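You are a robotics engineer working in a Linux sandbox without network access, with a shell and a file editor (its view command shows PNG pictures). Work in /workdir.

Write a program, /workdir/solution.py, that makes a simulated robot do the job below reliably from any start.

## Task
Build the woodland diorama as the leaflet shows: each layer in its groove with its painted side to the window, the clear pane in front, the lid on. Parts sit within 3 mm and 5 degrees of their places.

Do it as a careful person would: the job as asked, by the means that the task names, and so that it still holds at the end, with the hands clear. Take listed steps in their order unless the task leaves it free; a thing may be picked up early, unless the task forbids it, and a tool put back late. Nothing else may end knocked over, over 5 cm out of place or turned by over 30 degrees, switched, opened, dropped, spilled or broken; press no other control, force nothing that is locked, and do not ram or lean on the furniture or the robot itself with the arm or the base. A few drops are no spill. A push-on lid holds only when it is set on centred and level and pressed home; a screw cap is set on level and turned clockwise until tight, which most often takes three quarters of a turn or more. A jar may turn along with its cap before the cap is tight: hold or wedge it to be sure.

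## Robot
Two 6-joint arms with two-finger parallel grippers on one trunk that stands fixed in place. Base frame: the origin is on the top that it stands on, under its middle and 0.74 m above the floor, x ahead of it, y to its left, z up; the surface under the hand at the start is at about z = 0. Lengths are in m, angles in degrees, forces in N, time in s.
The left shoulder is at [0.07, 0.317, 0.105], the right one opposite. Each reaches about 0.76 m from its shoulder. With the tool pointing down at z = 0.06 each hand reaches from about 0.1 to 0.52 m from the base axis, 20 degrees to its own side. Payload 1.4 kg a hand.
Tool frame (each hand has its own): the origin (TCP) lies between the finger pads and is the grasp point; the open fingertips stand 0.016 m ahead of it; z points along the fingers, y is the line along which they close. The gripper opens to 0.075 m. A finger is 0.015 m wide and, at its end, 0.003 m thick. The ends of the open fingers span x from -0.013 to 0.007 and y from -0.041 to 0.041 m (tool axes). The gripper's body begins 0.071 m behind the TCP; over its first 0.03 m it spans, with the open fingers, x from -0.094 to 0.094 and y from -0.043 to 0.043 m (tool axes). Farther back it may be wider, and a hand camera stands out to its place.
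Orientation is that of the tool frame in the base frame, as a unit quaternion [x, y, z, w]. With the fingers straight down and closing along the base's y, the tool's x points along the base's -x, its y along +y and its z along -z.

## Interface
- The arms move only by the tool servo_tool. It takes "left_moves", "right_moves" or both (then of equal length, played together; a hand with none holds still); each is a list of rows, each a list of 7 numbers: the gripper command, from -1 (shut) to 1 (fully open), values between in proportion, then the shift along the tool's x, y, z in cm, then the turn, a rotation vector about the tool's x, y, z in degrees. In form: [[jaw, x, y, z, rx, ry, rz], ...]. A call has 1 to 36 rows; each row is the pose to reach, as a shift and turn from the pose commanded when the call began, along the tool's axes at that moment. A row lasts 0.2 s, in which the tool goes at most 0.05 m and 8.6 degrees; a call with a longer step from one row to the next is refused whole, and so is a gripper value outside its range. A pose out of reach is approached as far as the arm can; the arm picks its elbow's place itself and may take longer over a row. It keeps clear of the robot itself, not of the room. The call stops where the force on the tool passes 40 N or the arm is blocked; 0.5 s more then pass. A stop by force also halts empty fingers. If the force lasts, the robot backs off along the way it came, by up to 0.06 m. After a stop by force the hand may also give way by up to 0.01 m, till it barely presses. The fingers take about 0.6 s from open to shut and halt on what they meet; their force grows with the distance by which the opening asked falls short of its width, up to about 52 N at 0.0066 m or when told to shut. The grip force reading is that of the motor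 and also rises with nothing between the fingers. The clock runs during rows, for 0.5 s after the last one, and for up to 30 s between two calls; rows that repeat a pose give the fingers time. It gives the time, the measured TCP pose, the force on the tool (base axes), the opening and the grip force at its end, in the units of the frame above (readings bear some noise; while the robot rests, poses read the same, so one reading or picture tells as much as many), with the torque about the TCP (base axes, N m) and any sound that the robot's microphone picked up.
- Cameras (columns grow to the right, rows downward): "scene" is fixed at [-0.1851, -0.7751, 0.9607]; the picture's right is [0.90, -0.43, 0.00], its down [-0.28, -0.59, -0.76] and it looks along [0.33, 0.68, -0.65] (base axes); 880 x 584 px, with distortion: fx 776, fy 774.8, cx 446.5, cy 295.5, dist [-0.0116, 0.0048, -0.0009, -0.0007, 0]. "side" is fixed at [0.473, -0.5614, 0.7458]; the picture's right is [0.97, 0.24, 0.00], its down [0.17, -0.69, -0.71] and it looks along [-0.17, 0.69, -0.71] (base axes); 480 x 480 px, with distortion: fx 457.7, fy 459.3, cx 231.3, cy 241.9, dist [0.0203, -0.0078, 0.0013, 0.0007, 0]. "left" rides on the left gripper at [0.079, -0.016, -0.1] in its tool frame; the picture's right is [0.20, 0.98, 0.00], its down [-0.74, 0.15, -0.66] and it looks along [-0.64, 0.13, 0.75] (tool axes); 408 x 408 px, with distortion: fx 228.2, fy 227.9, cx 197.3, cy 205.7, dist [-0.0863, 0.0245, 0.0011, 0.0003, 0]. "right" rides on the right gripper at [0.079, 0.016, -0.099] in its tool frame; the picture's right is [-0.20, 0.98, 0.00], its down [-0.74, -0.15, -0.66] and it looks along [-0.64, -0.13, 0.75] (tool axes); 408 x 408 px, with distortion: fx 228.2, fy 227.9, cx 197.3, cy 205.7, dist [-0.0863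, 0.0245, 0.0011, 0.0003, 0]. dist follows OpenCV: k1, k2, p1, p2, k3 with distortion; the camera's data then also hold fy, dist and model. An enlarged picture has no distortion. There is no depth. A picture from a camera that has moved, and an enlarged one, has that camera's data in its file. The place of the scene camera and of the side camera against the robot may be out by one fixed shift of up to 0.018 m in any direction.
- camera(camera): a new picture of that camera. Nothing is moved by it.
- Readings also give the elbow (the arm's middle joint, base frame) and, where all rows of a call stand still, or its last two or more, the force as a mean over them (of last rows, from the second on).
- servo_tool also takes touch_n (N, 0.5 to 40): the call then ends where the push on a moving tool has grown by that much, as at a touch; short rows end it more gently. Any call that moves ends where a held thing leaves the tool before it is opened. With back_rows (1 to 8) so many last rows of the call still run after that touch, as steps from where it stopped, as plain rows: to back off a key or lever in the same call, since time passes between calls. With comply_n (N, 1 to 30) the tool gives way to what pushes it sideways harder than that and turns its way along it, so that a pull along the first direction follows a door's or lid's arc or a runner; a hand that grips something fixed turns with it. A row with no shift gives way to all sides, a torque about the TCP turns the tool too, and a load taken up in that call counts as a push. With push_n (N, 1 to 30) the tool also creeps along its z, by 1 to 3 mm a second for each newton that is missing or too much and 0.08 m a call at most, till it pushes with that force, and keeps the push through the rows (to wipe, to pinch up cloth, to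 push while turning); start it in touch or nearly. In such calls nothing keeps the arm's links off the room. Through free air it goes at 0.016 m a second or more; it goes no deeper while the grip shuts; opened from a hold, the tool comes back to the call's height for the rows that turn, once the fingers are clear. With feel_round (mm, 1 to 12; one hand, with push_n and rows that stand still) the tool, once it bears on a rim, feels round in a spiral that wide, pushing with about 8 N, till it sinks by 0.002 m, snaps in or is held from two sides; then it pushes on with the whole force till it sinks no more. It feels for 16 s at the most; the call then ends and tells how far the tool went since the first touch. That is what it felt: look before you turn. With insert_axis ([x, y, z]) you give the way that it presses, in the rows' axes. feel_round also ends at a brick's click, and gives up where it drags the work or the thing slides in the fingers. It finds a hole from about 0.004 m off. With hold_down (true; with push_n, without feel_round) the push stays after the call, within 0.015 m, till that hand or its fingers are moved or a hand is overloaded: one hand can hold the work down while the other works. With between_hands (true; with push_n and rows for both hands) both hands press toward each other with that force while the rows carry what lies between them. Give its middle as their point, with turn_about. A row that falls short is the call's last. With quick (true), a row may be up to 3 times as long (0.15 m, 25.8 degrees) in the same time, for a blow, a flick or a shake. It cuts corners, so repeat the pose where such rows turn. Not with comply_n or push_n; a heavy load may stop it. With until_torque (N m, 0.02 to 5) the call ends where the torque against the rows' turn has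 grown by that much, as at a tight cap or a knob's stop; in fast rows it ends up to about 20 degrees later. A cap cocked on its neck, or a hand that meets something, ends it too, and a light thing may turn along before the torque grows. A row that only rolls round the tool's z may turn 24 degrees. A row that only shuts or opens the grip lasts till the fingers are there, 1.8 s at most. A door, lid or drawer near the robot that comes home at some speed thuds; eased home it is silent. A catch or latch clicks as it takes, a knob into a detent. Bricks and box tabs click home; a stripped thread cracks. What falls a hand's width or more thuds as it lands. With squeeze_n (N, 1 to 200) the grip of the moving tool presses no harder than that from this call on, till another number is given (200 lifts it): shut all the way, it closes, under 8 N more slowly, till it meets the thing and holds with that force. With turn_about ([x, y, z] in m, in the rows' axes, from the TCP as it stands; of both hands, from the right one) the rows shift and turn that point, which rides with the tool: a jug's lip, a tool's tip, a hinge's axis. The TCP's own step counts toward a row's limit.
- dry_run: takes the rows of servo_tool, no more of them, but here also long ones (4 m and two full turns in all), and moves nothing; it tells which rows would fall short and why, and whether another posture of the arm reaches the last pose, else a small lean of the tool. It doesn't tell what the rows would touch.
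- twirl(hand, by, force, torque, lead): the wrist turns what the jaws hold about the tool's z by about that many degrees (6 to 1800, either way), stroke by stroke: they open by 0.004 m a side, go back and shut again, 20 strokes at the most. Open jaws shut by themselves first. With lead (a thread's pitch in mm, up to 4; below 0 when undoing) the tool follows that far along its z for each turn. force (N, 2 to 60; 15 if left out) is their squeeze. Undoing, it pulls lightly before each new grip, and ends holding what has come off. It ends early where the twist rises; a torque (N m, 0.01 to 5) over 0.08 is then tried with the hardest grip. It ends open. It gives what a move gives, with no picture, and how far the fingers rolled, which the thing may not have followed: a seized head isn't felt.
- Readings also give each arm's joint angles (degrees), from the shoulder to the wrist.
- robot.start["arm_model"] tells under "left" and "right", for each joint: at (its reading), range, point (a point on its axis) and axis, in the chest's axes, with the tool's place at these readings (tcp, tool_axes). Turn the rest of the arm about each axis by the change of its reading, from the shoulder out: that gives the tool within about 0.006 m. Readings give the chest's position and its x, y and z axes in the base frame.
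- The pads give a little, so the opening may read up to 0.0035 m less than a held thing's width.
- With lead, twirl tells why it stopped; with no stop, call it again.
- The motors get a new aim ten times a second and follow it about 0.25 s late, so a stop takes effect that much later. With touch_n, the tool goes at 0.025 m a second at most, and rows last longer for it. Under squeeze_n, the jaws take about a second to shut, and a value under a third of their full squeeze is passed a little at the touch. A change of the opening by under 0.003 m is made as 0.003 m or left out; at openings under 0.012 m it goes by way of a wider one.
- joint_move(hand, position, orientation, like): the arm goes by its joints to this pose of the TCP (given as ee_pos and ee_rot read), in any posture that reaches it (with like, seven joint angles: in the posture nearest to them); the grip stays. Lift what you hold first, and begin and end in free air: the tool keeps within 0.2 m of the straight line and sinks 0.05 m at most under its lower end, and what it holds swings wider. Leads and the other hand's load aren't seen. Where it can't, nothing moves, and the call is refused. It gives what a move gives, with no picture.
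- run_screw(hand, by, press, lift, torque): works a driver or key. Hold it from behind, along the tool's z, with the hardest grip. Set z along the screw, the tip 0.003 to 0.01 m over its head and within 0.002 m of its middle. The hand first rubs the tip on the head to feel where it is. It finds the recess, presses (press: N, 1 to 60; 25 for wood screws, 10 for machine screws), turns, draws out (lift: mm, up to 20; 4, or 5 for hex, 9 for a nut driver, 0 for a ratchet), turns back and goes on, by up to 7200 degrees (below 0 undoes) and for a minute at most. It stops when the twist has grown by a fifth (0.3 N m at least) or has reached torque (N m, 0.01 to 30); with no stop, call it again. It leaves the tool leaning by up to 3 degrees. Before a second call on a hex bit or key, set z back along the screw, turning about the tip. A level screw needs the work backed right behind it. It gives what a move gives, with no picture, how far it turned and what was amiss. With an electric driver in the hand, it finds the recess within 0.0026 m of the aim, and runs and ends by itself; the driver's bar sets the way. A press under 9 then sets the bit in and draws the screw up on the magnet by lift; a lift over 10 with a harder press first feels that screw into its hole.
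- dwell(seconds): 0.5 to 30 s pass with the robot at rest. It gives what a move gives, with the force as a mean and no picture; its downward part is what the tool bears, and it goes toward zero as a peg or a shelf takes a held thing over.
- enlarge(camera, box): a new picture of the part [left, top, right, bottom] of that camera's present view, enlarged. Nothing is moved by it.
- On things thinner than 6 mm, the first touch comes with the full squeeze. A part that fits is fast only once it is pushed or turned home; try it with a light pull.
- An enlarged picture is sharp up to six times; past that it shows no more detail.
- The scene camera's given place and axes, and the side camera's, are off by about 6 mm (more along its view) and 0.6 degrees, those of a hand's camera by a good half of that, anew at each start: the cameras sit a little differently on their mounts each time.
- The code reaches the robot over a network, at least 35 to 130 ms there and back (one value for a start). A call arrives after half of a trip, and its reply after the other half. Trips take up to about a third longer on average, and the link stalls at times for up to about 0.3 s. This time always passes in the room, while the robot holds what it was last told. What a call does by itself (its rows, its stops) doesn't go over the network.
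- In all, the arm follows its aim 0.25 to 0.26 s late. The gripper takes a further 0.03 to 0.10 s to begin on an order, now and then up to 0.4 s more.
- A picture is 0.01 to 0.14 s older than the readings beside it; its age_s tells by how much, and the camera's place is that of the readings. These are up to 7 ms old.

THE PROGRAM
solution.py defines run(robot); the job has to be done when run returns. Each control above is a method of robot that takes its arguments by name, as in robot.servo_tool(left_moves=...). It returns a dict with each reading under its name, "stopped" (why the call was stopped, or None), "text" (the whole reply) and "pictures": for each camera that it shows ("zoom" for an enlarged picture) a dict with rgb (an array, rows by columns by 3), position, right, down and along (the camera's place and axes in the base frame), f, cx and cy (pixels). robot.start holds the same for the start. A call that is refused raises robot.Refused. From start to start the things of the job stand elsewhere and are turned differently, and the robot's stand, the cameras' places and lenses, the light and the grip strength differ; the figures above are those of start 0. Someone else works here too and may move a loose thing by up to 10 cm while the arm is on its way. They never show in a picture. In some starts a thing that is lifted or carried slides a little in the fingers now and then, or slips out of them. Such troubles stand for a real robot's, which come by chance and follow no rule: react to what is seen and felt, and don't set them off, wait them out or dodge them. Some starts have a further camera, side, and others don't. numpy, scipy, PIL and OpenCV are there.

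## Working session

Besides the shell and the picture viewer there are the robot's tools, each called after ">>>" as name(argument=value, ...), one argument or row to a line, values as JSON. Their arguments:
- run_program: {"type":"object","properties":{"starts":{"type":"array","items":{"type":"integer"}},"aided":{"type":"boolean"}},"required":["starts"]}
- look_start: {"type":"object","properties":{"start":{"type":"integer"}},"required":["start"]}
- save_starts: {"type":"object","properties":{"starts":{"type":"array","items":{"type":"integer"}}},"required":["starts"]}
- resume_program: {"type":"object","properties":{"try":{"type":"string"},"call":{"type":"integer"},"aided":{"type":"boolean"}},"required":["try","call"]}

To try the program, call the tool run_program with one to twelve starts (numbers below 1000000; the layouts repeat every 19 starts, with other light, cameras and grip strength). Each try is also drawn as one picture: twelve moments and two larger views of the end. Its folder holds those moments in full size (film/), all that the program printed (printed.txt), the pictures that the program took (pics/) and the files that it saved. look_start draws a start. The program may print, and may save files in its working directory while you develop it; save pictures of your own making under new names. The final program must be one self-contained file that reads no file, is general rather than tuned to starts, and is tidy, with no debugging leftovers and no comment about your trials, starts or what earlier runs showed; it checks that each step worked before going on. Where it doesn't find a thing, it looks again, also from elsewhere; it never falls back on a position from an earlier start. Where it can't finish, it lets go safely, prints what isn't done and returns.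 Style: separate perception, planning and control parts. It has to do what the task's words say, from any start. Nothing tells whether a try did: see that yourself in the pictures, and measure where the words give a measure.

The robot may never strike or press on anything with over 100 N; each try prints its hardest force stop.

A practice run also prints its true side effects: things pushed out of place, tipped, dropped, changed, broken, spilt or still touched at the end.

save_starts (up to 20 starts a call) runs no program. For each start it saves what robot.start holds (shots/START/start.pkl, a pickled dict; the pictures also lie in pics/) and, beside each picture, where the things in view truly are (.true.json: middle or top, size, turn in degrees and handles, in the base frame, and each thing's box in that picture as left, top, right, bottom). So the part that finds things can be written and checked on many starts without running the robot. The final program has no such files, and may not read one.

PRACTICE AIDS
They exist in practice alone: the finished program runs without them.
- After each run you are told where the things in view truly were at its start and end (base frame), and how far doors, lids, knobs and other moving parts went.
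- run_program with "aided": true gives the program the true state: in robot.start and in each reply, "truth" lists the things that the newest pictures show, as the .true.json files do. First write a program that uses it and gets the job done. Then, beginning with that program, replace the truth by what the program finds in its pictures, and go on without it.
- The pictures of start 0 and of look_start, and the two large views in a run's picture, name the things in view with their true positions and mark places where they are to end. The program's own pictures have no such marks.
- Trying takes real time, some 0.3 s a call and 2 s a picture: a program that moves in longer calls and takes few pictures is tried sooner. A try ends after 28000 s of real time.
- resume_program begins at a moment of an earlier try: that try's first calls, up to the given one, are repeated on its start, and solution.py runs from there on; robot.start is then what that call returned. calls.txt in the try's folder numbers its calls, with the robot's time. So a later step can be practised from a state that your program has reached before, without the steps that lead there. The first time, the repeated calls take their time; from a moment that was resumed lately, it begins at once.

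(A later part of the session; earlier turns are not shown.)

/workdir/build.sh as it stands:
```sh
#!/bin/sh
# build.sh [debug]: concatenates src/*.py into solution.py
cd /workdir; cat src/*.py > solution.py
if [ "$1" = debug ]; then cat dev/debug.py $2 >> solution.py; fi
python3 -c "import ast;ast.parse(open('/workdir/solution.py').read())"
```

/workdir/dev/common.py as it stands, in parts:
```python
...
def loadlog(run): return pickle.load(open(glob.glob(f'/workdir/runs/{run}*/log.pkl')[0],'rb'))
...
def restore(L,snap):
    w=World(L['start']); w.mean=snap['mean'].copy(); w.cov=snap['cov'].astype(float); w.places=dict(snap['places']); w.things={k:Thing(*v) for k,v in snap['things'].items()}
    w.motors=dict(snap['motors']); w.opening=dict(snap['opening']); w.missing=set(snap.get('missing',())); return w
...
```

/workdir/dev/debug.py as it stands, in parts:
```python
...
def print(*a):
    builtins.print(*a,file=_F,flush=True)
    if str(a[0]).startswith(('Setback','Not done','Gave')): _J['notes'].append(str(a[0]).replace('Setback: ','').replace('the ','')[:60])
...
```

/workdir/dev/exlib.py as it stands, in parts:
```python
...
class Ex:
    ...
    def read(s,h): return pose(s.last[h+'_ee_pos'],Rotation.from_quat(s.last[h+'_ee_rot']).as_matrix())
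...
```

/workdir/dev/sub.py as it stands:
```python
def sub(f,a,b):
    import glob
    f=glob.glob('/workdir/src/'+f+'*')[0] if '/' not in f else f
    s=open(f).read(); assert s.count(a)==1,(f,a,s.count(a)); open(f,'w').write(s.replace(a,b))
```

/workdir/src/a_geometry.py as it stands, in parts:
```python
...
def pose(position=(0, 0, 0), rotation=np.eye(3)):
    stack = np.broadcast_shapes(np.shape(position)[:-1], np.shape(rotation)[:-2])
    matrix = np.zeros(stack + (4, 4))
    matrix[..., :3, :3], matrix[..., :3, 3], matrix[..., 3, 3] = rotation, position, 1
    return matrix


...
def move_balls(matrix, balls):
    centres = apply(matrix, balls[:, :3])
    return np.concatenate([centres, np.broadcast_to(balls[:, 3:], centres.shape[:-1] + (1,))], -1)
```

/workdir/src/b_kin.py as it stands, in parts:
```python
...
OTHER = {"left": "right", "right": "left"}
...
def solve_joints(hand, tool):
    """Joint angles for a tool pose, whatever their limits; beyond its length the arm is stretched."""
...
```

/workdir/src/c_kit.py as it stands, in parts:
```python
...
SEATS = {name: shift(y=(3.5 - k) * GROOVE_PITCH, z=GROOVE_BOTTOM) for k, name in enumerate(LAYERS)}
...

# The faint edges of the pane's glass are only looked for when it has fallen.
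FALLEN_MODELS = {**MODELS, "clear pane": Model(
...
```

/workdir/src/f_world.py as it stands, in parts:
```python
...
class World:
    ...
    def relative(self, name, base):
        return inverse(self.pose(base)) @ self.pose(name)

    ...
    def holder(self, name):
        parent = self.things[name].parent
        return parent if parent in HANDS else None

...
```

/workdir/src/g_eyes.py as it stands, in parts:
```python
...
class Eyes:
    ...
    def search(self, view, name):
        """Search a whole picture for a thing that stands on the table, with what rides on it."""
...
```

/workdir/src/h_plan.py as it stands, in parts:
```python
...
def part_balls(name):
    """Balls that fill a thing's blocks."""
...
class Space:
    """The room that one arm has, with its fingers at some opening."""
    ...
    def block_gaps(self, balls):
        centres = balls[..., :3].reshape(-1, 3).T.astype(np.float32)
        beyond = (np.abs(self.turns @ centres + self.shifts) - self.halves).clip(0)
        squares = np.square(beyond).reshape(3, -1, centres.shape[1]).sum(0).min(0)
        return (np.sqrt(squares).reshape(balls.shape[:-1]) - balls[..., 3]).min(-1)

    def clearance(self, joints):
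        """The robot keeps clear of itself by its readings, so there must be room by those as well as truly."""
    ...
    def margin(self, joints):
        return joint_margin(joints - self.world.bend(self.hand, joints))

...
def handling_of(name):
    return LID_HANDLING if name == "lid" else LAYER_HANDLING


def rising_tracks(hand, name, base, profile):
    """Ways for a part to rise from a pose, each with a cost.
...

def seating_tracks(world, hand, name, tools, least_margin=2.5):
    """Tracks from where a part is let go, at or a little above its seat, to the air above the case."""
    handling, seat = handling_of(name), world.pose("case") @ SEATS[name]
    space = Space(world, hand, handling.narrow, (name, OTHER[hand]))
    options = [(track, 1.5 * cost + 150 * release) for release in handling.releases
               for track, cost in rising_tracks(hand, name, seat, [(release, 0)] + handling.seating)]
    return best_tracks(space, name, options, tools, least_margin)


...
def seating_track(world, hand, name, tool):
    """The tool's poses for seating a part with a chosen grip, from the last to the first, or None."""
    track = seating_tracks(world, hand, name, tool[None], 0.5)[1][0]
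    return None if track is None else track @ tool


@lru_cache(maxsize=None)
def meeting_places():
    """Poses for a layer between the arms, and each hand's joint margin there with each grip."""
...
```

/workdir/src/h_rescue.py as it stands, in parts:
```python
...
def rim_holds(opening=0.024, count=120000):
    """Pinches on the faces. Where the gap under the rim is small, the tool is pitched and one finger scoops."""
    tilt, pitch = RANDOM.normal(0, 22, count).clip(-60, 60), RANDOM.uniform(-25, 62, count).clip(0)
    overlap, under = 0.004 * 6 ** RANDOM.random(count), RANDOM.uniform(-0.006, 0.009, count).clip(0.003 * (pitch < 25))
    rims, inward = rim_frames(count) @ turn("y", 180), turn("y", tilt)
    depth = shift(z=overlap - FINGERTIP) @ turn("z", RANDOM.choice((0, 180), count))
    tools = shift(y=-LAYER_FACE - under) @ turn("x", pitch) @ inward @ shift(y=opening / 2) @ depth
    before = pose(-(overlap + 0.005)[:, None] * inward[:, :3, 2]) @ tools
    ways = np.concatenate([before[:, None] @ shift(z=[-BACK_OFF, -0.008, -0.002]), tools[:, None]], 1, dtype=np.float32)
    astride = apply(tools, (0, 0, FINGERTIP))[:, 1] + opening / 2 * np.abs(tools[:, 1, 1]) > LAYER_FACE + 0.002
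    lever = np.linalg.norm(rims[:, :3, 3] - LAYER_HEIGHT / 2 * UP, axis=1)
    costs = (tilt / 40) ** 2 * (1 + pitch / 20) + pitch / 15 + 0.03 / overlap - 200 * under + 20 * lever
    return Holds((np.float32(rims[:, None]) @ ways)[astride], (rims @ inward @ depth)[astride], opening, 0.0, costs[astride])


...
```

```bash
cd /workdir && grep -h "Setback" runs/02[4-7]*/debug.txt | sed 's/the [a-z]* layer/X/; s/the clear pane/X/; s/the pane/X/' | cut -c1-110 | sort | uniq -c | sort -rn; for r in 027_start208 027_start216 025_start198; do echo == $r; grep -v "fit#" runs/$r/debug.txt | grep -B14 "does not take" | cut -c1-170; done; cat dev/common.py
```

```text
     25 Setback: the lid caught on the rim.
     14 Setback: the case is not where it was expected.
     13 Setback: X caught on the rim.
     12 Setback: the right hand has no room for what it holds.
      6 Setback: this grip does not take X to its place.
      4 Setback: a move fell short.
      3 Setback: X is out of reach.
      2 Setback: stopped in row 5 (right hand): the held thing left the tool; the commanded pose is now the measured o
      1 Setback: stopped in row 7 (right hand): the held thing left the tool; the commanded pose is now the measured o
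      1 Setback: stopped in row 7 (left hand): the held thing left the tool; the commanded pose is now the measured on
      1 Setback: stopped in row 5 (left hand): the held thing left the tool; the commanded pose is now the measured on
      1 Setback: stopped in row 3 (right hand): the held thing left the tool; the commanded pose is now the measured o
      1 Setback: stopped in row 23 (right hand): the held thing left the tool; the commanded pose is now the measured 
      1 Setback: stopped in row 10 (left hand): the held thing left the tool; the commanded pose is now the measured o
      1 Setback: no grip stands the case up.
      1 Setback: a move was refused: row 31 steps farther than a row can; nothing moved.
== 027_start208
      call226 left rows8 lag [-0.3 -0.   0.  -1.   0.8 -0.6] strain 4.0 F [-0.9, 1.2, -1.6] w 0.0357 
  off seat [-96.  279.3 197.6  34.7  17.1   8.3] in hand [ 0.8  0.1  0.   0.3 -0.1  0.1]
      call229 left rows3 lag [-0.1 -0.  -0.  -0.8  0.5 -0.3] strain 3.5 F [1.0, 0.0, -1.1] w 0.0357 
  settled 0.3 in 1
      call230 left rows2 lag [-0.1 -0.  -0.2 -0.5  0.5 -0.4] strain 3.5 F [1.2, -0.2, 1.3] w 0.0031 
  grip left pinch [-52.7   0.   86.9] z [0.98, 0.0, -0.18] w 0.0031 55.4
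      call231 right rows2 lag [-0.   0.6 -0.8  0.1  0.4  0.4] strain 3.5 F [-2.4, 0.7, -1.0] w 0.0363 
      call232 right rows8 lag [-0.1  0.4 -1.1  1.1  0.6 -0.6] strain 3.1 F [0.8, 0.5, -1.1] w 0.0363 
      call233 right rows17 lag [-0.1  0.2 -0.3 -0.5 -0.2 -0.7] strain 3.7 F [0.5, 0.0, 1.2] w 0.0363 
seat ['clear pane'] t=424.8 real=599 call=233
      call234 right rows13 lag [-0.   0.3 -0.4  0.6 -0.3 -0.6] strain 1.7 F [1.1, 0.2, 1.0] w 0.0363 
      call235 left rows14 lag [-0.1  0.3  0.2 -1.9 -0.6 -0.2] strain 4.9 F [-0.8, 0.7, 1.2] w 0.0031 
      call236 right rows28 lag [ 0.4  0.3 -0.3  0.3  0.6  0.8] strain 2.9 F [0.5, 0.0, -0.5] w 0.0363 
  off seat [ -5.6   6.5 108.4   0.5   2.1   0.1] in hand [-0.3  0.3  0.6 -0.2  0.4  0. ]
Setback: this grip does not take the clear pane to its place.
== 027_start216
  settled 0.8 in 3
      call260 left rows2 lag [-0.1 -0.4  0.4 -0.6  0.   0.4] strain 1.5 F [0.4, -1.3, 1.9] w 0.0032 
  grip left pinch [-52.5   0.   87.6] z [0.99, -0.0, -0.17] w 0.0032 49.9
      call261 right rows2 lag [ 0.1  0.   0.  -0.5  0.5  0.7] strain 2.8 F [1.6, -1.2, 1.2] w 0.0362 
      call262 right rows8 lag [ 0.2 -0.  -0.   0.3  0.4 -0.1] strain 3.0 F [-1.1, 0.4, -1.9] w 0.0362 
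      call263 right rows17 lag [ 0.2 -0.3  0.2 -0.9 -0.6 -0.1] strain 3.2 F [1.5, -0.4, 1.5] w 0.0362 
seat ['clear pane'] t=456.6 real=623 call=263
      call264 right rows17 lag [-1.1 -0.2  0.2  0.8  1.5 -1.2] strain 2.8 F [0.1, 0.7, 0.3] w 0.0362 
      call265 left rows12 lag [ 0.1 -0.1  0.5 -2.1 -0.7 -0.5] strain 5.6 F [-0.8, 1.4, 0.6] w 0.0032 
      call266 right rows14 lag [-0.2  0.1  0.   0.3  0.7  0.4] strain 2.0 F [-0.6, 0.3, 0.5] w 0.0362 
  off seat [ -4.5   1.  107.9   0.    2.    0.4] in hand [-1.1  0.1  0.4 -0.1  0.3  0. ]
      call269 left rows11 lag [ 0.  -0.   0.1 -1.5 -0.1 -0. ] strain 5.6 F [-0.2, 0.3, 0.5] w 0.0032 
  off seat [-1.  -1.  81.1 -0.2  1.4  0. ] in hand [ 1.3  0.1  1.1 -0.1  0.5 -0.1]
      call272 left rows7 lag [ 0.1 -0.7  0.2 -0.1  0.  -0. ] strain 5.4 F [0.5, 0.4, -0.6] w 0.0032 
Setback: this grip does not take the clear pane to its place.
== 025_start198
      call18 right rows2 lag [-0.1  0.  -0.  -0.7  0.6  0.5] strain 3.2 F [-0.8, -0.8, -0.1] w 0.0359 
      call19 right rows21 lag [-0.   0.2  0.  -0.7 -0.4 -0.6] strain 2.4 F [-1.4, -3.6, -1.3] w 0.0359 
      call21 right rows9 lag [ 0.1  0.2  0.6 -1.1 -0.3  0.1] strain 3.3 F [0.2, -1.1, 1.2] w 0.0359 
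      call23 right rows3 lag [ 0.   0.1  0.7 -1.4 -0.4  0.2] strain 2.5 F [0.8, 0.0, 1.2] w 0.0359 
  settled 1.2 in 1
      call24 right rows2 lag [ 0.   0.1 -0.  -0.3 -0.3  0.2] strain 1.0 F [0.6, 2.5, 0.8] w 0.0031 
  grip right pinch [53.3  0.  86.5] z [-0.94, -0.0, -0.35] w 0.0031 57.9
      call25 right rows12 lag [-0.1 -0.3 -0.3  0.5  0.   0.2] strain 5.0 F [2.3, 5.2, 0.0] w 0.0031 
      call26 right rows11 lag [ 0.1 -0.7  0.4 -1.3 -0.1  0.1] strain 9.9 F [1.7, 3.8, 0.3] w 0.0031 
seat ['blue layer'] t=68.7 real=80 call=26
      call27 left rows8 lag [ 0.1  0.7 -1.4  1.6 -0.6 -0.2] strain 2.4 F [0.1, -2.1, -2.2] w 0.0749 
      call28 right rows16 lag [ 0.1  0.2  0.  -0.   0.5 -0.3] strain 2.2 F [-1.9, -0.4, -1.9] w 0.0031 
      call29 left rows16 lag [-0.1 -0.2  0.4 -0.7  0.3  0.2] strain 1.8 F [0.3, 0.2, 1.0] w 0.0749 
  off seat [  1.1   1.6 118.3  -0.5  -1.8  -0.1] in hand [ 1.7  0.1  2.7  0.  -1.6 -0.2]
Setback: this grip does not take the blue layer to its place.
import sys,glob,json,pickle,os
def load_src(g,upto=None):
    for f in sorted(glob.glob('/workdir/src/*.py')):
        exec(compile(open(f).read(),f,'exec'),g)
        if upto and os.path.basename(f).startswith(upto): break
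load_src(globals())
np.set_printoptions(precision=4,suppress=True,linewidth=170)
def truth(s):
    T={}
    for f in glob.glob(f'/workdir/shots/{s%19}/pics/*.true.json'):
        for t in json.load(open(f))['things']: T[t['name']]=t
    return T
def tpose(t): return on_table(t['centre'][0],t['centre'][1],t['yaw'])
def start(s): return pickle.load(open(f'/workdir/shots/{s}/start.pkl','rb'))
def loadlog(run): return pickle.load(open(glob.glob(f'/workdir/runs/{run}*/log.pkl')[0],'rb'))
def sheet(ims,cols,out='/workdir/v/a.png',size=None,labels=None):
    ims=[np.ascontiguousarray(i) for i in ims]
    if size: ims=[cv2.resize(i,(int(i.shape[1]*size/i.shape[0]),size),interpolation=cv2.INTER_AREA if i.shape[0]>size else cv2.INTER_CUBIC) for i in ims]
    h=max(i.shape[0] for i in ims); w=max(i.shape[1] for i in ims); rows=-(-len(ims)//cols)
    S=np.zeros((rows*h,cols*w,3),np.uint8)
    for k,i in enumerate(ims):
        i=i.copy(); cv2.putText(i,str(labels[k] if labels else k),(4,16),0,0.55,(255,0,255),2)
        S[k//cols*h:k//cols*h+i.shape[0],k%cols*w:k%cols*w+i.shape[1]]=i
    cv2.imwrite(out,S[:,:,::-1])
def overlay(view,items,k=2):
    im=cv2.resize((255*(view.rgb/255.)**.8).astype(np.uint8),None,fx=k,fy=k,interpolation=cv2.INTER_CUBIC)
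    for px,al,w in items:
        for p,a,c in zip(px,al,w):
            p=(p+.5)*k-.5
            if np.abs(p).max()>1e4: continue
            cv2.line(im,tuple(((p-2*a)*16).astype(int).tolist()),tuple(((p+2*a)*16).astype(int).tolist()),(0,255,0) if c>.5 else (255,0,0),1,cv2.LINE_AA,4)
    return im
def restore(L,snap):
    w=World(L['start']); w.mean=snap['mean'].copy(); w.cov=snap['cov'].astype(float); w.places=dict(snap['places']); w.things={k:Thing(*v) for k,v in snap['things'].items()}
    w.motors=dict(snap['motors']); w.opening=dict(snap['opening']); w.missing=set(snap.get('missing',())); return w
def logview(d):
    p=d['pose']; return View(d['camera'],dict(rgb=cv2.imdecode(d['jpg'],1),right=p[:3,0],down=p[:3,1],along=p[:3,2],position=p[:3,3],f=d['focal'][0],fy=d['focal'][1],cx=d['centre'][0],cy=d['centre'][1],dist=d['dist']),d['cast'])
def drawfit(w,view,name,P,k=1):
    e=Edges(w.sight(view,name),P,np.diag(MODEL_ERROR**2))
    if e.count<8: return overlay(view,[],k)
    e.settle(np.zeros((1,6)),np.zeros(6),np.diag(MODEL_ERROR**-2.)*100)
    return overlay(view,[(e.pixels,e.along,e.sure)],k)
```

```bash
cd /workdir && export OMP_NUM_THREADS=1 OPENBLAS_NUM_THREADS=1 && cat > dev/t_marg.py <<'E'
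exec(open('/workdir/dev/common.py').read())
import re
for r in sys.argv[1:]:
    T=open(f'/workdir/runs/{r}/debug.txt').read(); i=T.index('does not take'); k=int(re.findall(r'fit#(\d+)',T[:i])[-1]); name=re.search(r'does not take the (.*) to its',T).group(1)
    L=loadlog(r); w=restore(L,L['log'][k+1]['world']); w0=restore(L,L['log'][k]['world'])
    for w in (w0,):
        hand=w.holder(name); handling=handling_of(name); tool=w.relative(hand,name); seat=w.pose('case')@SEATS[name]; sp=Space(w,hand,handling.narrow,(name,OTHER[hand]))
        print(r,name,hand,seating_track(w,hand,name,tool) is not None)
        for rel in handling.releases[::3]:
            for tr,c in rising_tracks(hand,name,seat,[(rel,0)]+handling.seating):
                q=solve_joints(hand,tr@tool); print('  ',rel,c,sp.margin(q).round(1),(sp.clearance(q)*1000).round(1),round(1000*sp.block_gaps(move_balls(tr[-3:],part_balls(name))).min(),1))
E
python3 dev/t_marg.py 027_start208 027_start216 025_start198 024_start191 2>&1 | cut -c1-150
```

```text
027_start208 clear pane left False
   0.002 0 [39.5 43.8 46.5 48.1 49.4 50.7 53.  55.3] [-4.5 19.9 39.9 50.9 59.9 67.9 78.5 78.5] 6.3
   0.002 0.66 [39.5 43.8 46.4 47.9 49.2 50.4 52.5 54.6] [-4.5 19.9 39.8 50.6 59.3 67.  78.5 78.5] 6.2
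   0.002 1.32 [39.5 43.8 46.4 47.8 48.9 50.  51.9 53.7] [-4.5 19.8 39.6 50.1 58.5 66.  78.5 78.5] 5.5
   0.002 2 [39.5 43.8 46.3 47.6 48.7 49.6 51.1 52.4] [-4.5 19.7 39.4 49.6 57.8 65.  77.3 78.5] 4.5
   0.002 1.0 [39.5 43.8 46.5 48.1 49.4 50.7 49.2 47.7] [-4.5 19.9 39.9 50.9 59.9 67.9 78.5 78.4] 6.3
   0.002 2.2 [39.5 43.8 46.5 48.1 49.4 50.7 44.9 39.6] [-4.5 19.9 39.9 50.9 59.9 67.9 78.5 78.4] 6.3
   0.02 0 [41.5 43.8 46.5 48.1 49.4 50.7 53.  55.3] [-0.  19.9 39.9 50.9 59.9 67.9 78.5 78.5] 6.3
   0.02 0.66 [41.5 43.8 46.4 47.9 49.2 50.4 52.5 54.6] [-0.  19.9 39.8 50.6 59.3 67.  78.5 78.5] 6.2
   0.02 1.32 [41.5 43.8 46.4 47.8 48.9 50.  51.9 53.7] [-0.  19.8 39.6 50.1 58.5 66.  78.5 78.5] 5.5
   0.02 2 [41.5 43.8 46.3 47.6 48.7 49.6 51.1 52.4] [-0.  19.7 39.4 49.6 57.8 65.  77.3 78.5] 4.5
   0.02 1.0 [41.5 43.8 46.5 48.1 49.4 50.7 49.2 47.7] [-0.  19.9 39.9 50.9 59.9 67.9 78.5 78.4] 6.3
   0.02 2.2 [41.5 43.8 46.5 48.1 49.4 50.7 44.9 39.6] [-0.  19.9 39.9 50.9 59.9 67.9 78.5 78.4] 6.3
027_start216 clear pane left False
   0.002 0 [41.  49.8 54.4 57.  59.  60.2 62.5 64.7] [-4.5 20.1 40.1 51.1 60.1 68.1 78.  78.1] 6.3
   0.002 0.66 [41.  49.8 54.4 56.9 58.6 59.7 61.6 63.5] [-4.5 20.  39.9 50.7 59.4 67.2 78.1 78.2] 6.2
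   0.002 1.32 [41.  49.8 54.3 56.7 58.2 59.1 60.6 62.1] [-4.5 20.  39.8 50.3 58.7 66.2 78.1 78.2] 5.4
   0.002 2 [41.  49.7 54.3 56.5 57.7 58.4 59.5 60.4] [-4.5 19.9 39.6 49.8 57.9 65.2 77.4 78.2] 4.5
   0.002 1.0 [41.  49.8 54.4 57.  59.  60.2 58.  54.9] [-4.5 20.1 40.1 51.1 60.1 68.1 78.1 78.3] 6.3
   0.002 2.2 [41.  49.8 54.4 57.  59.  60.2 50.6 39.7] [-4.5 20.1 40.1 51.1 60.1 68.1 78.2 78.3] 6.3
   0.02 0 [45.1 49.8 54.4 57.  59.  60.2 62.5 64.7] [ 0.1 20.1 40.1 51.1 60.1 68.1 78.  78.1] 6.3
   0.02 0.66 [45.1 49.8 54.4 56.9 58.6 59.7 61.6 63.5] [ 0.1 20.  39.9 50.7 59.4 67.2 78.1 78.2] 6.2
   0.02 1.32 [45.1 49.8 54.3 56.7 58.2 59.1 60.6 62.1] [ 0.1 20.  39.8 50.3 58.7 66.2 78.1 78.2] 5.4
   0.02 2 [45.1 49.7 54.3 56.5 57.7 58.4 59.5 60.4] [ 0.1 19.9 39.6 49.8 57.9 65.2 77.4 78.2] 4.5
   0.02 1.0 [45.1 49.8 54.4 57.  59.  60.2 58.  54.9] [ 0.1 20.1 40.1 51.1 60.1 68.1 78.1 78.3] 6.3
   0.02 2.2 [45.1 49.8 54.4 57.  59.  60.2 50.6 39.7] [ 0.1 20.1 40.1 51.1 60.1 68.1 78.2 78.3] 6.3
025_start198 blue layer right False
   0.002 0 [27. 27. 27. 27. 27. 27. 27. 27.] [-4.5 18.5 37.4 48.  56.7 64.6 75.7 75.8] 6.3
   0.002 0.66 [27.  27.2 27.4 27.9 28.5 29.  30.  31. ] [-4.5 18.5 37.5 48.2 57.2 65.2 76.7 77. ] 6.4
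   0.002 1.32 [27.  27.4 27.9 28.8 30.  31.  33.  35.1] [-4.5 18.6 37.7 48.6 57.7 65.8 77.4 77.8] 6.5
   0.002 2 [27.  27.5 28.3 29.8 31.6 33.1 36.2 39.3] [-4.5 18.6 37.8 48.9 58.3 66.5 77.9 78.3] 6.5
   0.002 1.0 [27.  27.  27.  27.  27.  27.  26.3 25.5] [-4.5 18.5 37.4 48.  56.7 64.6 76.4 76.9] 6.3
   0.002 2.2 [27.  27.  27.  27.  27.  27.  25.4 23.9] [-4.5 18.5 37.4 48.  56.7 64.6 76.9 77.6] 6.3
   0.02 0 [27. 27. 27. 27. 27. 27. 27. 27.] [-1.2 18.5 37.4 48.  56.7 64.6 75.7 75.8] 6.3
   0.02 0.66 [27.  27.2 27.4 27.9 28.5 29.  30.  31. ] [-1.2 18.5 37.5 48.2 57.2 65.2 76.7 77. ] 6.4
   0.02 1.32 [27.  27.4 27.9 28.8 30.  31.  33.  35.1] [-1.2 18.6 37.7 48.6 57.7 65.8 77.4 77.8] 6.5
   0.02 2 [27.  27.5 28.3 29.8 31.6 33.1 36.2 39.3] [-1.2 18.6 37.8 48.9 58.3 66.5 77.9 78.3] 6.5
   0.02 1.0 [27.  27.  27.  27.  27.  27.  26.3 25.5] [-1.2 18.5 37.4 48.  56.7 64.6 76.4 76.9] 6.3
   0.02 2.2 [27.  27.  27.  27.  27.  27.  25.4 23.9] [-1.2 18.5 37.4 48.  56.7 64.6 76.9 77.6] 6.3
024_start191 blue layer right False
   0.002 0 [4.1 4.1 4.1 4.1 4.1 4.1 4.1 4.1] [-4.5 18.3 38.3 49.3 58.3 66.3 70.6 70.6] 6.3
   0.002 0.66 [4.1 4.1 4.2 4.3 4.5 4.6 4.9 5.2] [-4.5 18.4 38.4 49.6 58.8 66.9 72.6 73.3] 6.4
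   0.002 1.32 [4.1 4.1 4.3 4.6 4.9 5.2 5.7 6.3] [-4.5 18.4 38.6 49.9 59.3 67.5 74.2 75.1] 6.5
   0.002 2 [4.1 4.2 4.4 4.8 5.3 5.7 6.6 7.4] [-4.5 18.5 38.7 50.2 59.8 68.3 75.4 76.4] 6.5
   0.002 1.0 [4.1 4.1 4.1 4.1 4.1 4.1 3.  2. ] [-4.5 18.3 38.3 49.3 58.3 66.3 71.9 73.1] 6.3
   0.002 2.2 [4.1 4.1 4.1 4.1 4.1 4.1 1.8 0.2] [-4.5 18.3 38.3 49.3 58.3 66.3 73.1 74.3] 6.3
   0.02 0 [4.1 4.1 4.1 4.1 4.1 4.1 4.1 4.1] [-1.7 18.3 38.3 49.3 58.3 66.3 70.6 70.6] 6.3
   0.02 0.66 [4.1 4.1 4.2 4.3 4.5 4.6 4.9 5.2] [-1.7 18.4 38.4 49.6 58.8 66.9 72.6 73.3] 6.4
   0.02 1.32 [4.1 4.1 4.3 4.6 4.9 5.2 5.7 6.3] [-1.7 18.4 38.6 49.9 59.3 67.5 74.2 75.1] 6.5
   0.02 2 [4.1 4.2 4.4 4.8 5.3 5.7 6.6 7.4] [-1.7 18.5 38.7 50.2 59.8 68.3 75.4 76.4] 6.5
   0.02 1.0 [4.1 4.1 4.1 4.1 4.1 4.1 3.  2. ] [-1.7 18.3 38.3 49.3 58.3 66.3 71.9 73.1] 6.3
   0.02 2.2 [4.1 4.1 4.1 4.1 4.1 4.1 1.8 0.2] [-1.7 18.3 38.3 49.3 58.3 66.3 73.1 74.3] 6.3
```

```bash
cd /workdir && cat > /tmp/e.py <<'E'
exec(open('/workdir/dev/sub.py').read())
sub('h_p','def seating_tracks(world, hand, name, tools, least_margin=2.5):','def seating_tracks(world, hand, name, tools, least_margin=2.5, stretch=1.0):')
sub('h_p','rising_tracks(hand, name, seat, [(release, 0)] + handling.seating)]','rising_tracks(hand, name, seat, [(stretch * release, 0)] + handling.seating)]')
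sub('h_p','''    """The tool's poses for seating a part with a chosen grip, from the last to the first, or None."""
    track = seating_tracks(world, hand, name, tool[None], 0.5)[1][0]
    return None if track is None else track @ tool
''','''    """The tool's poses for seating a part with a chosen grip, from the last to the first, or None.

    A grip that has not turned out quite as planned may have to let go a little higher.
    """
    tracks = (seating_tracks(world, hand, name, tool[None], 0.5, stretch)[1][0] for stretch in (1.0, 1.35))
    return next((track @ tool for track in tracks if track is not None), None)
''')
sub('h_r','RANDOM.uniform(-25, 62, count).clip(0)','RANDOM.uniform(-25, 50, count).clip(0)')
E
python3 /tmp/e.py && ./build.sh debug; ls runs/023_start5 runs/023_start5/film; grep -v "fit#" runs/023_start5/debug.txt | tail -60 | cut -c1-170
```

```text
runs/023_start5:
calls.txt
debug.txt
film
film.png
finds.pkl
log.pkl
pics
printed.txt
solution.py

runs/023_start5/film:
00_0s.png
01_29s.png
02_61s.png
03_89s.png
04_136s.png
05_184s.png
06_262s.png
07_333s.png
08_415s.png
09_522s.png
10_697s.png
11_833s.png
      call164 left rows7 lag [-0.   0.3  0.  -0.6  0.  -0. ] strain 2.8 F [0.5, 1.0, 1.1] w 0.0 
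      call165 right rows7 lag [ 0.   0.3  0.2 -0.7 -0.3  0. ] strain 1.5 F [-0.4, -0.9, 1.4] w 0.0 
      call168 left rows3 lag [ 0.   0.3 -0.2 -0.5 -0.  -0.1] strain 2.8 F [-0.2, -0.2, 0.4] w 0.0 
  settled 1.1 in 1
  settled 0.7 in 0
      call169 left rows36 lag [-0.1 -0.1  0.1  0.5 -0.2 -0.1] strain 2.6 F [-0.5, 1.7, -1.1] w 0.0 
      call169 right rows36 lag [-0.1  0.3 -0.4  1.  -0.7  0.6] strain 3.4 F [0.6, -2.0, -1.2] w 0.0 
      call170 left rows36 lag [-0.1  0.1 -0.3 -0.4 -0.   0.2] strain 2.7 F [0.6, -1.4, 0.1] w 0.0 
      call170 right rows36 lag [ 0.1  0.2  0.2 -0.7 -0.5 -0.2] strain 2.4 F [0.1, -0.6, 1.4] w 0.0 
      call171 left rows16 lag [ 0.1  0.3 -0.3  0.4  0.5  0.1] strain 1.5 F [-1.8, 0.9, -0.5] w 0.0 
      call171 right rows16 lag [ 0.   0.  -0.7  0.8 -0.6  0.4] strain 4.1 F [-0.4, 0.3, -0.7] w 0.0 
find_fallen ['blue layer'] t=660.4 real=581 call=171
      call172 left rows13 lag [-0.4 -0.2 -0.4 -0.3  0.8 -0.8] strain 4.1 F [1.1, -0.2, 0.2] w 0.0 
      call173 left rows2 lag [-0.3 -0.2 -0.3 -0.4  0.8 -0.8] strain 4.0 F [0.0, 0.1, -0.5] w 0.0 
      call174 right rows29 lag [-0.1 -0.3  0.1 -0.5  0.6  0.7] strain 2.6 F [0.1, -0.9, 1.0] w 0.0 
      call175 right rows2 lag [-0.1 -0.3  0.1 -0.5  0.6  0.7] strain 2.6 F [1.2, 0.3, 1.1] w 0.0 
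search_site ['blue layer'] t=671.9 real=588 call=175
      call176 left rows14 lag [ 0.2  0.5 -0.1  0.2  0.2 -0.2] strain 2.4 F [0.9, 1.2, 1.3] w 0.0 
      call178 right rows23 lag [ 0.1 -0.2  0.3 -0.1  0.8  1.1] strain 2.0 F [-1.4, 0.2, -0.4] w 0.0 
  FIND#10 blue layer OnGround 4 score 0.26 middle [232.7 -38.9   2.4] y [-0.0, -0.0, -1.0] z [0.47, 0.88, -0.01]
      call182 right rows34 lag [-0.3 -0.   0.  -0.2 -0.4 -0.5] strain 2.4 F [-0.2, 0.3, 1.4] w 0.0 
      call184 left rows24 lag [ 0.   0.4 -0.4 -0.  -0.6  0.7] strain 2.8 F [-2.3, 0.9, -2.0] w 0.0 
  FIND#11 blue layer OnGround 8 score 0.28 middle [232.3 -38.4   2.6] y [-0.02, 0.01, -1.0] z [0.47, 0.88, 0.0]
      call190 left rows2 lag [ 0.   0.3 -0.3 -0.  -0.6  0.6] strain 2.1 F [-0.3, -0.2, -0.8] w 0.0 
      call191 left rows22 lag [-0.4 -0.2  0.1 -0.7  0.6 -0.6] strain 2.8 F [1.7, 0.1, 1.4] w 0.0 
      call192 right rows2 lag [-0.3 -0.  -0.  -0.2 -0.3 -0.5] strain 2.3 F [-0.6, 1.1, -0.1] w 0.0 
      call193 right rows19 lag [ 0.1 -0.1 -0.1 -0.1  0.3  0.4] strain 2.3 F [-1.2, 0.3, -2.6] w 0.0 
      call194 left rows16 lag [-0.   0.2 -0.1  0.  -0.3 -0.5] strain 1.6 F [-0.6, 0.7, 0.2] w 0.0 
      call195 right rows28 lag [ 0.2 -0.  -0.3  0.1 -0.4  0.1] strain 2.7 F [-0.5, -1.7, 0.1] w 0.0 
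      call198 left rows7 lag [-0.   0.3 -0.1 -0.3 -0.2 -0.3] strain 2.2 F [0.3, 0.1, 0.5] w 0.0 
      call199 right rows7 lag [ 0.1 -0.2  0.3 -0.3 -0.2  0.1] strain 0.2 F [0.0, 0.5, 0.7] w 0.0 
      call202 left rows3 lag [-0.   0.3 -0.3 -0.3 -0.3 -0.6] strain 2.6 F [-1.3, 0.2, 0.0] w 0.0 
  settled 1.3 in 1
      call203 right rows3 lag [ 0.1 -0.4  0.4 -0.2 -0.3  0.1] strain 1.0 F [-0.8, 0.8, -0.1] w 0.0 
  settled 1.2 in 1
      call204 left rows36 lag [ 0.2  0.  -0.6  0.9 -0.4  0.3] strain 3.1 F [2.2, -0.5, 0.8] w 0.0 
      call204 right rows36 lag [-0.1  0.4 -0.6  0.9 -0.6  0.7] strain 3.0 F [0.6, -0.6, -1.2] w 0.0 
      call205 left rows36 lag [ 0.   0.4 -0.1 -0.7 -0.1  0.3] strain 3.6 F [-0.2, -0.6, 0.9] w 0.0 
      call205 right rows36 lag [ 0.1  0.1  0.5 -0.9 -0.5 -0.1] strain 2.2 F [0.4, 0.2, -0.1] w 0.0 
      call206 left rows15 lag [-0.1  0.5 -0.8  0.7  0.5  0.1] strain 1.7 F [-1.6, -0.2, -1.2] w 0.0 
      call206 right rows15 lag [ 0.1  0.3 -0.3  0.5 -0.6  0.3] strain 1.0 F [0.3, -1.6, -1.3] w 0.0 
find_fallen ['blue layer'] t=766.5 real=677 call=206
      call207 left rows13 lag [-0.4 -0.1 -0.6 -0.4  0.8 -0.9] strain 5.0 F [0.4, -1.0, -1.4] w 0.0 
      call208 left rows2 lag [-0.4  0.  -0.7 -0.2  0.7 -1. ] strain 4.9 F [-0.2, -1.1, -0.8] w 0.0 
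      call209 right rows29 lag [-0.2 -0.1 -0.1 -0.3  0.5  0.3] strain 2.2 F [1.3, 0.1, 1.6] w 0.0 
      call210 right rows2 lag [-0.1 -0.1 -0.1 -0.3  0.4  0.3] strain 2.3 F [1.8, 0.2, 1.8] w 0.0 
search_site ['blue layer'] t=778.0 real=684 call=210
      call211 left rows18 lag [-0.3 -0.  -0.   0.2 -0.5 -0.9] strain 2.7 F [-0.2, 0.2, 0.5] w 0.0 
      call213 right rows33 lag [ 0.3  0.1 -0.  -0.1 -0.8 -0. ] strain 1.7 F [0.2, 0.5, 1.6] w 0.0 
  FIND#12 blue layer OnGround 4 score 0.36 middle [232.9 -37.    4.2] y [-0.03, -0.04, -1.0] z [0.47, 0.88, -0.05]
      call217 right rows29 lag [ 0.2  0.2 -0.2  0.4  0.2  0.7] strain 1.8 F [-0.7, -1.5, -0.5] w 0.0 
      call219 left rows10 lag [-0.2  0.6 -0.9  0.1 -0.6 -0.4] strain 4.3 F [-1.7, -0.5, -0.1] w 0.0 
  FIND#13 blue layer OnGround 8 score 0.32 middle [233.3 -36.8   2.8] y [-0.02, 0.01, -1.0] z [0.48, 0.88, -0.0]
Setback: the fingers cannot get at the blue layer.
Gave up the blue layer could not be put in place
finish [] t=807.7 real=739 call=224
      call225 left rows20 lag [-0.1 -0.2  0.  -0.8  0.8  0.4] strain 4.0 F [-0.8, -0.3, -0.8] w 0.0 
      call226 right rows16 lag [-0.1  0.  -0.4 -0.5  0.3 -0.7] strain 4.3 F [0.1, 0.1, 0.0] w 0.0 
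left offset [1.39, -0.64, -0.64, 0.54, -1.17, 1.31] sag [0.0, 0.1, 0.15, 0.28, 0.14, 0.01] slack [0.0, 0.17, -0.01, 0.17, 0.02, 0.07] [-2.1  3.1  2.9 -0.1  0.   0.2]
right offset [0.05, 0.08, -0.86, -0.46, 0.66, -0.55] sag [0.0, 0.04, 0.21, 0.0, 0.23, 0.03] slack [0.0, 0.14, -0.01, -0.02, -0.2, 0.34] [-3.5  2.4  2.8 -0.3 -0.2  0. ]
```

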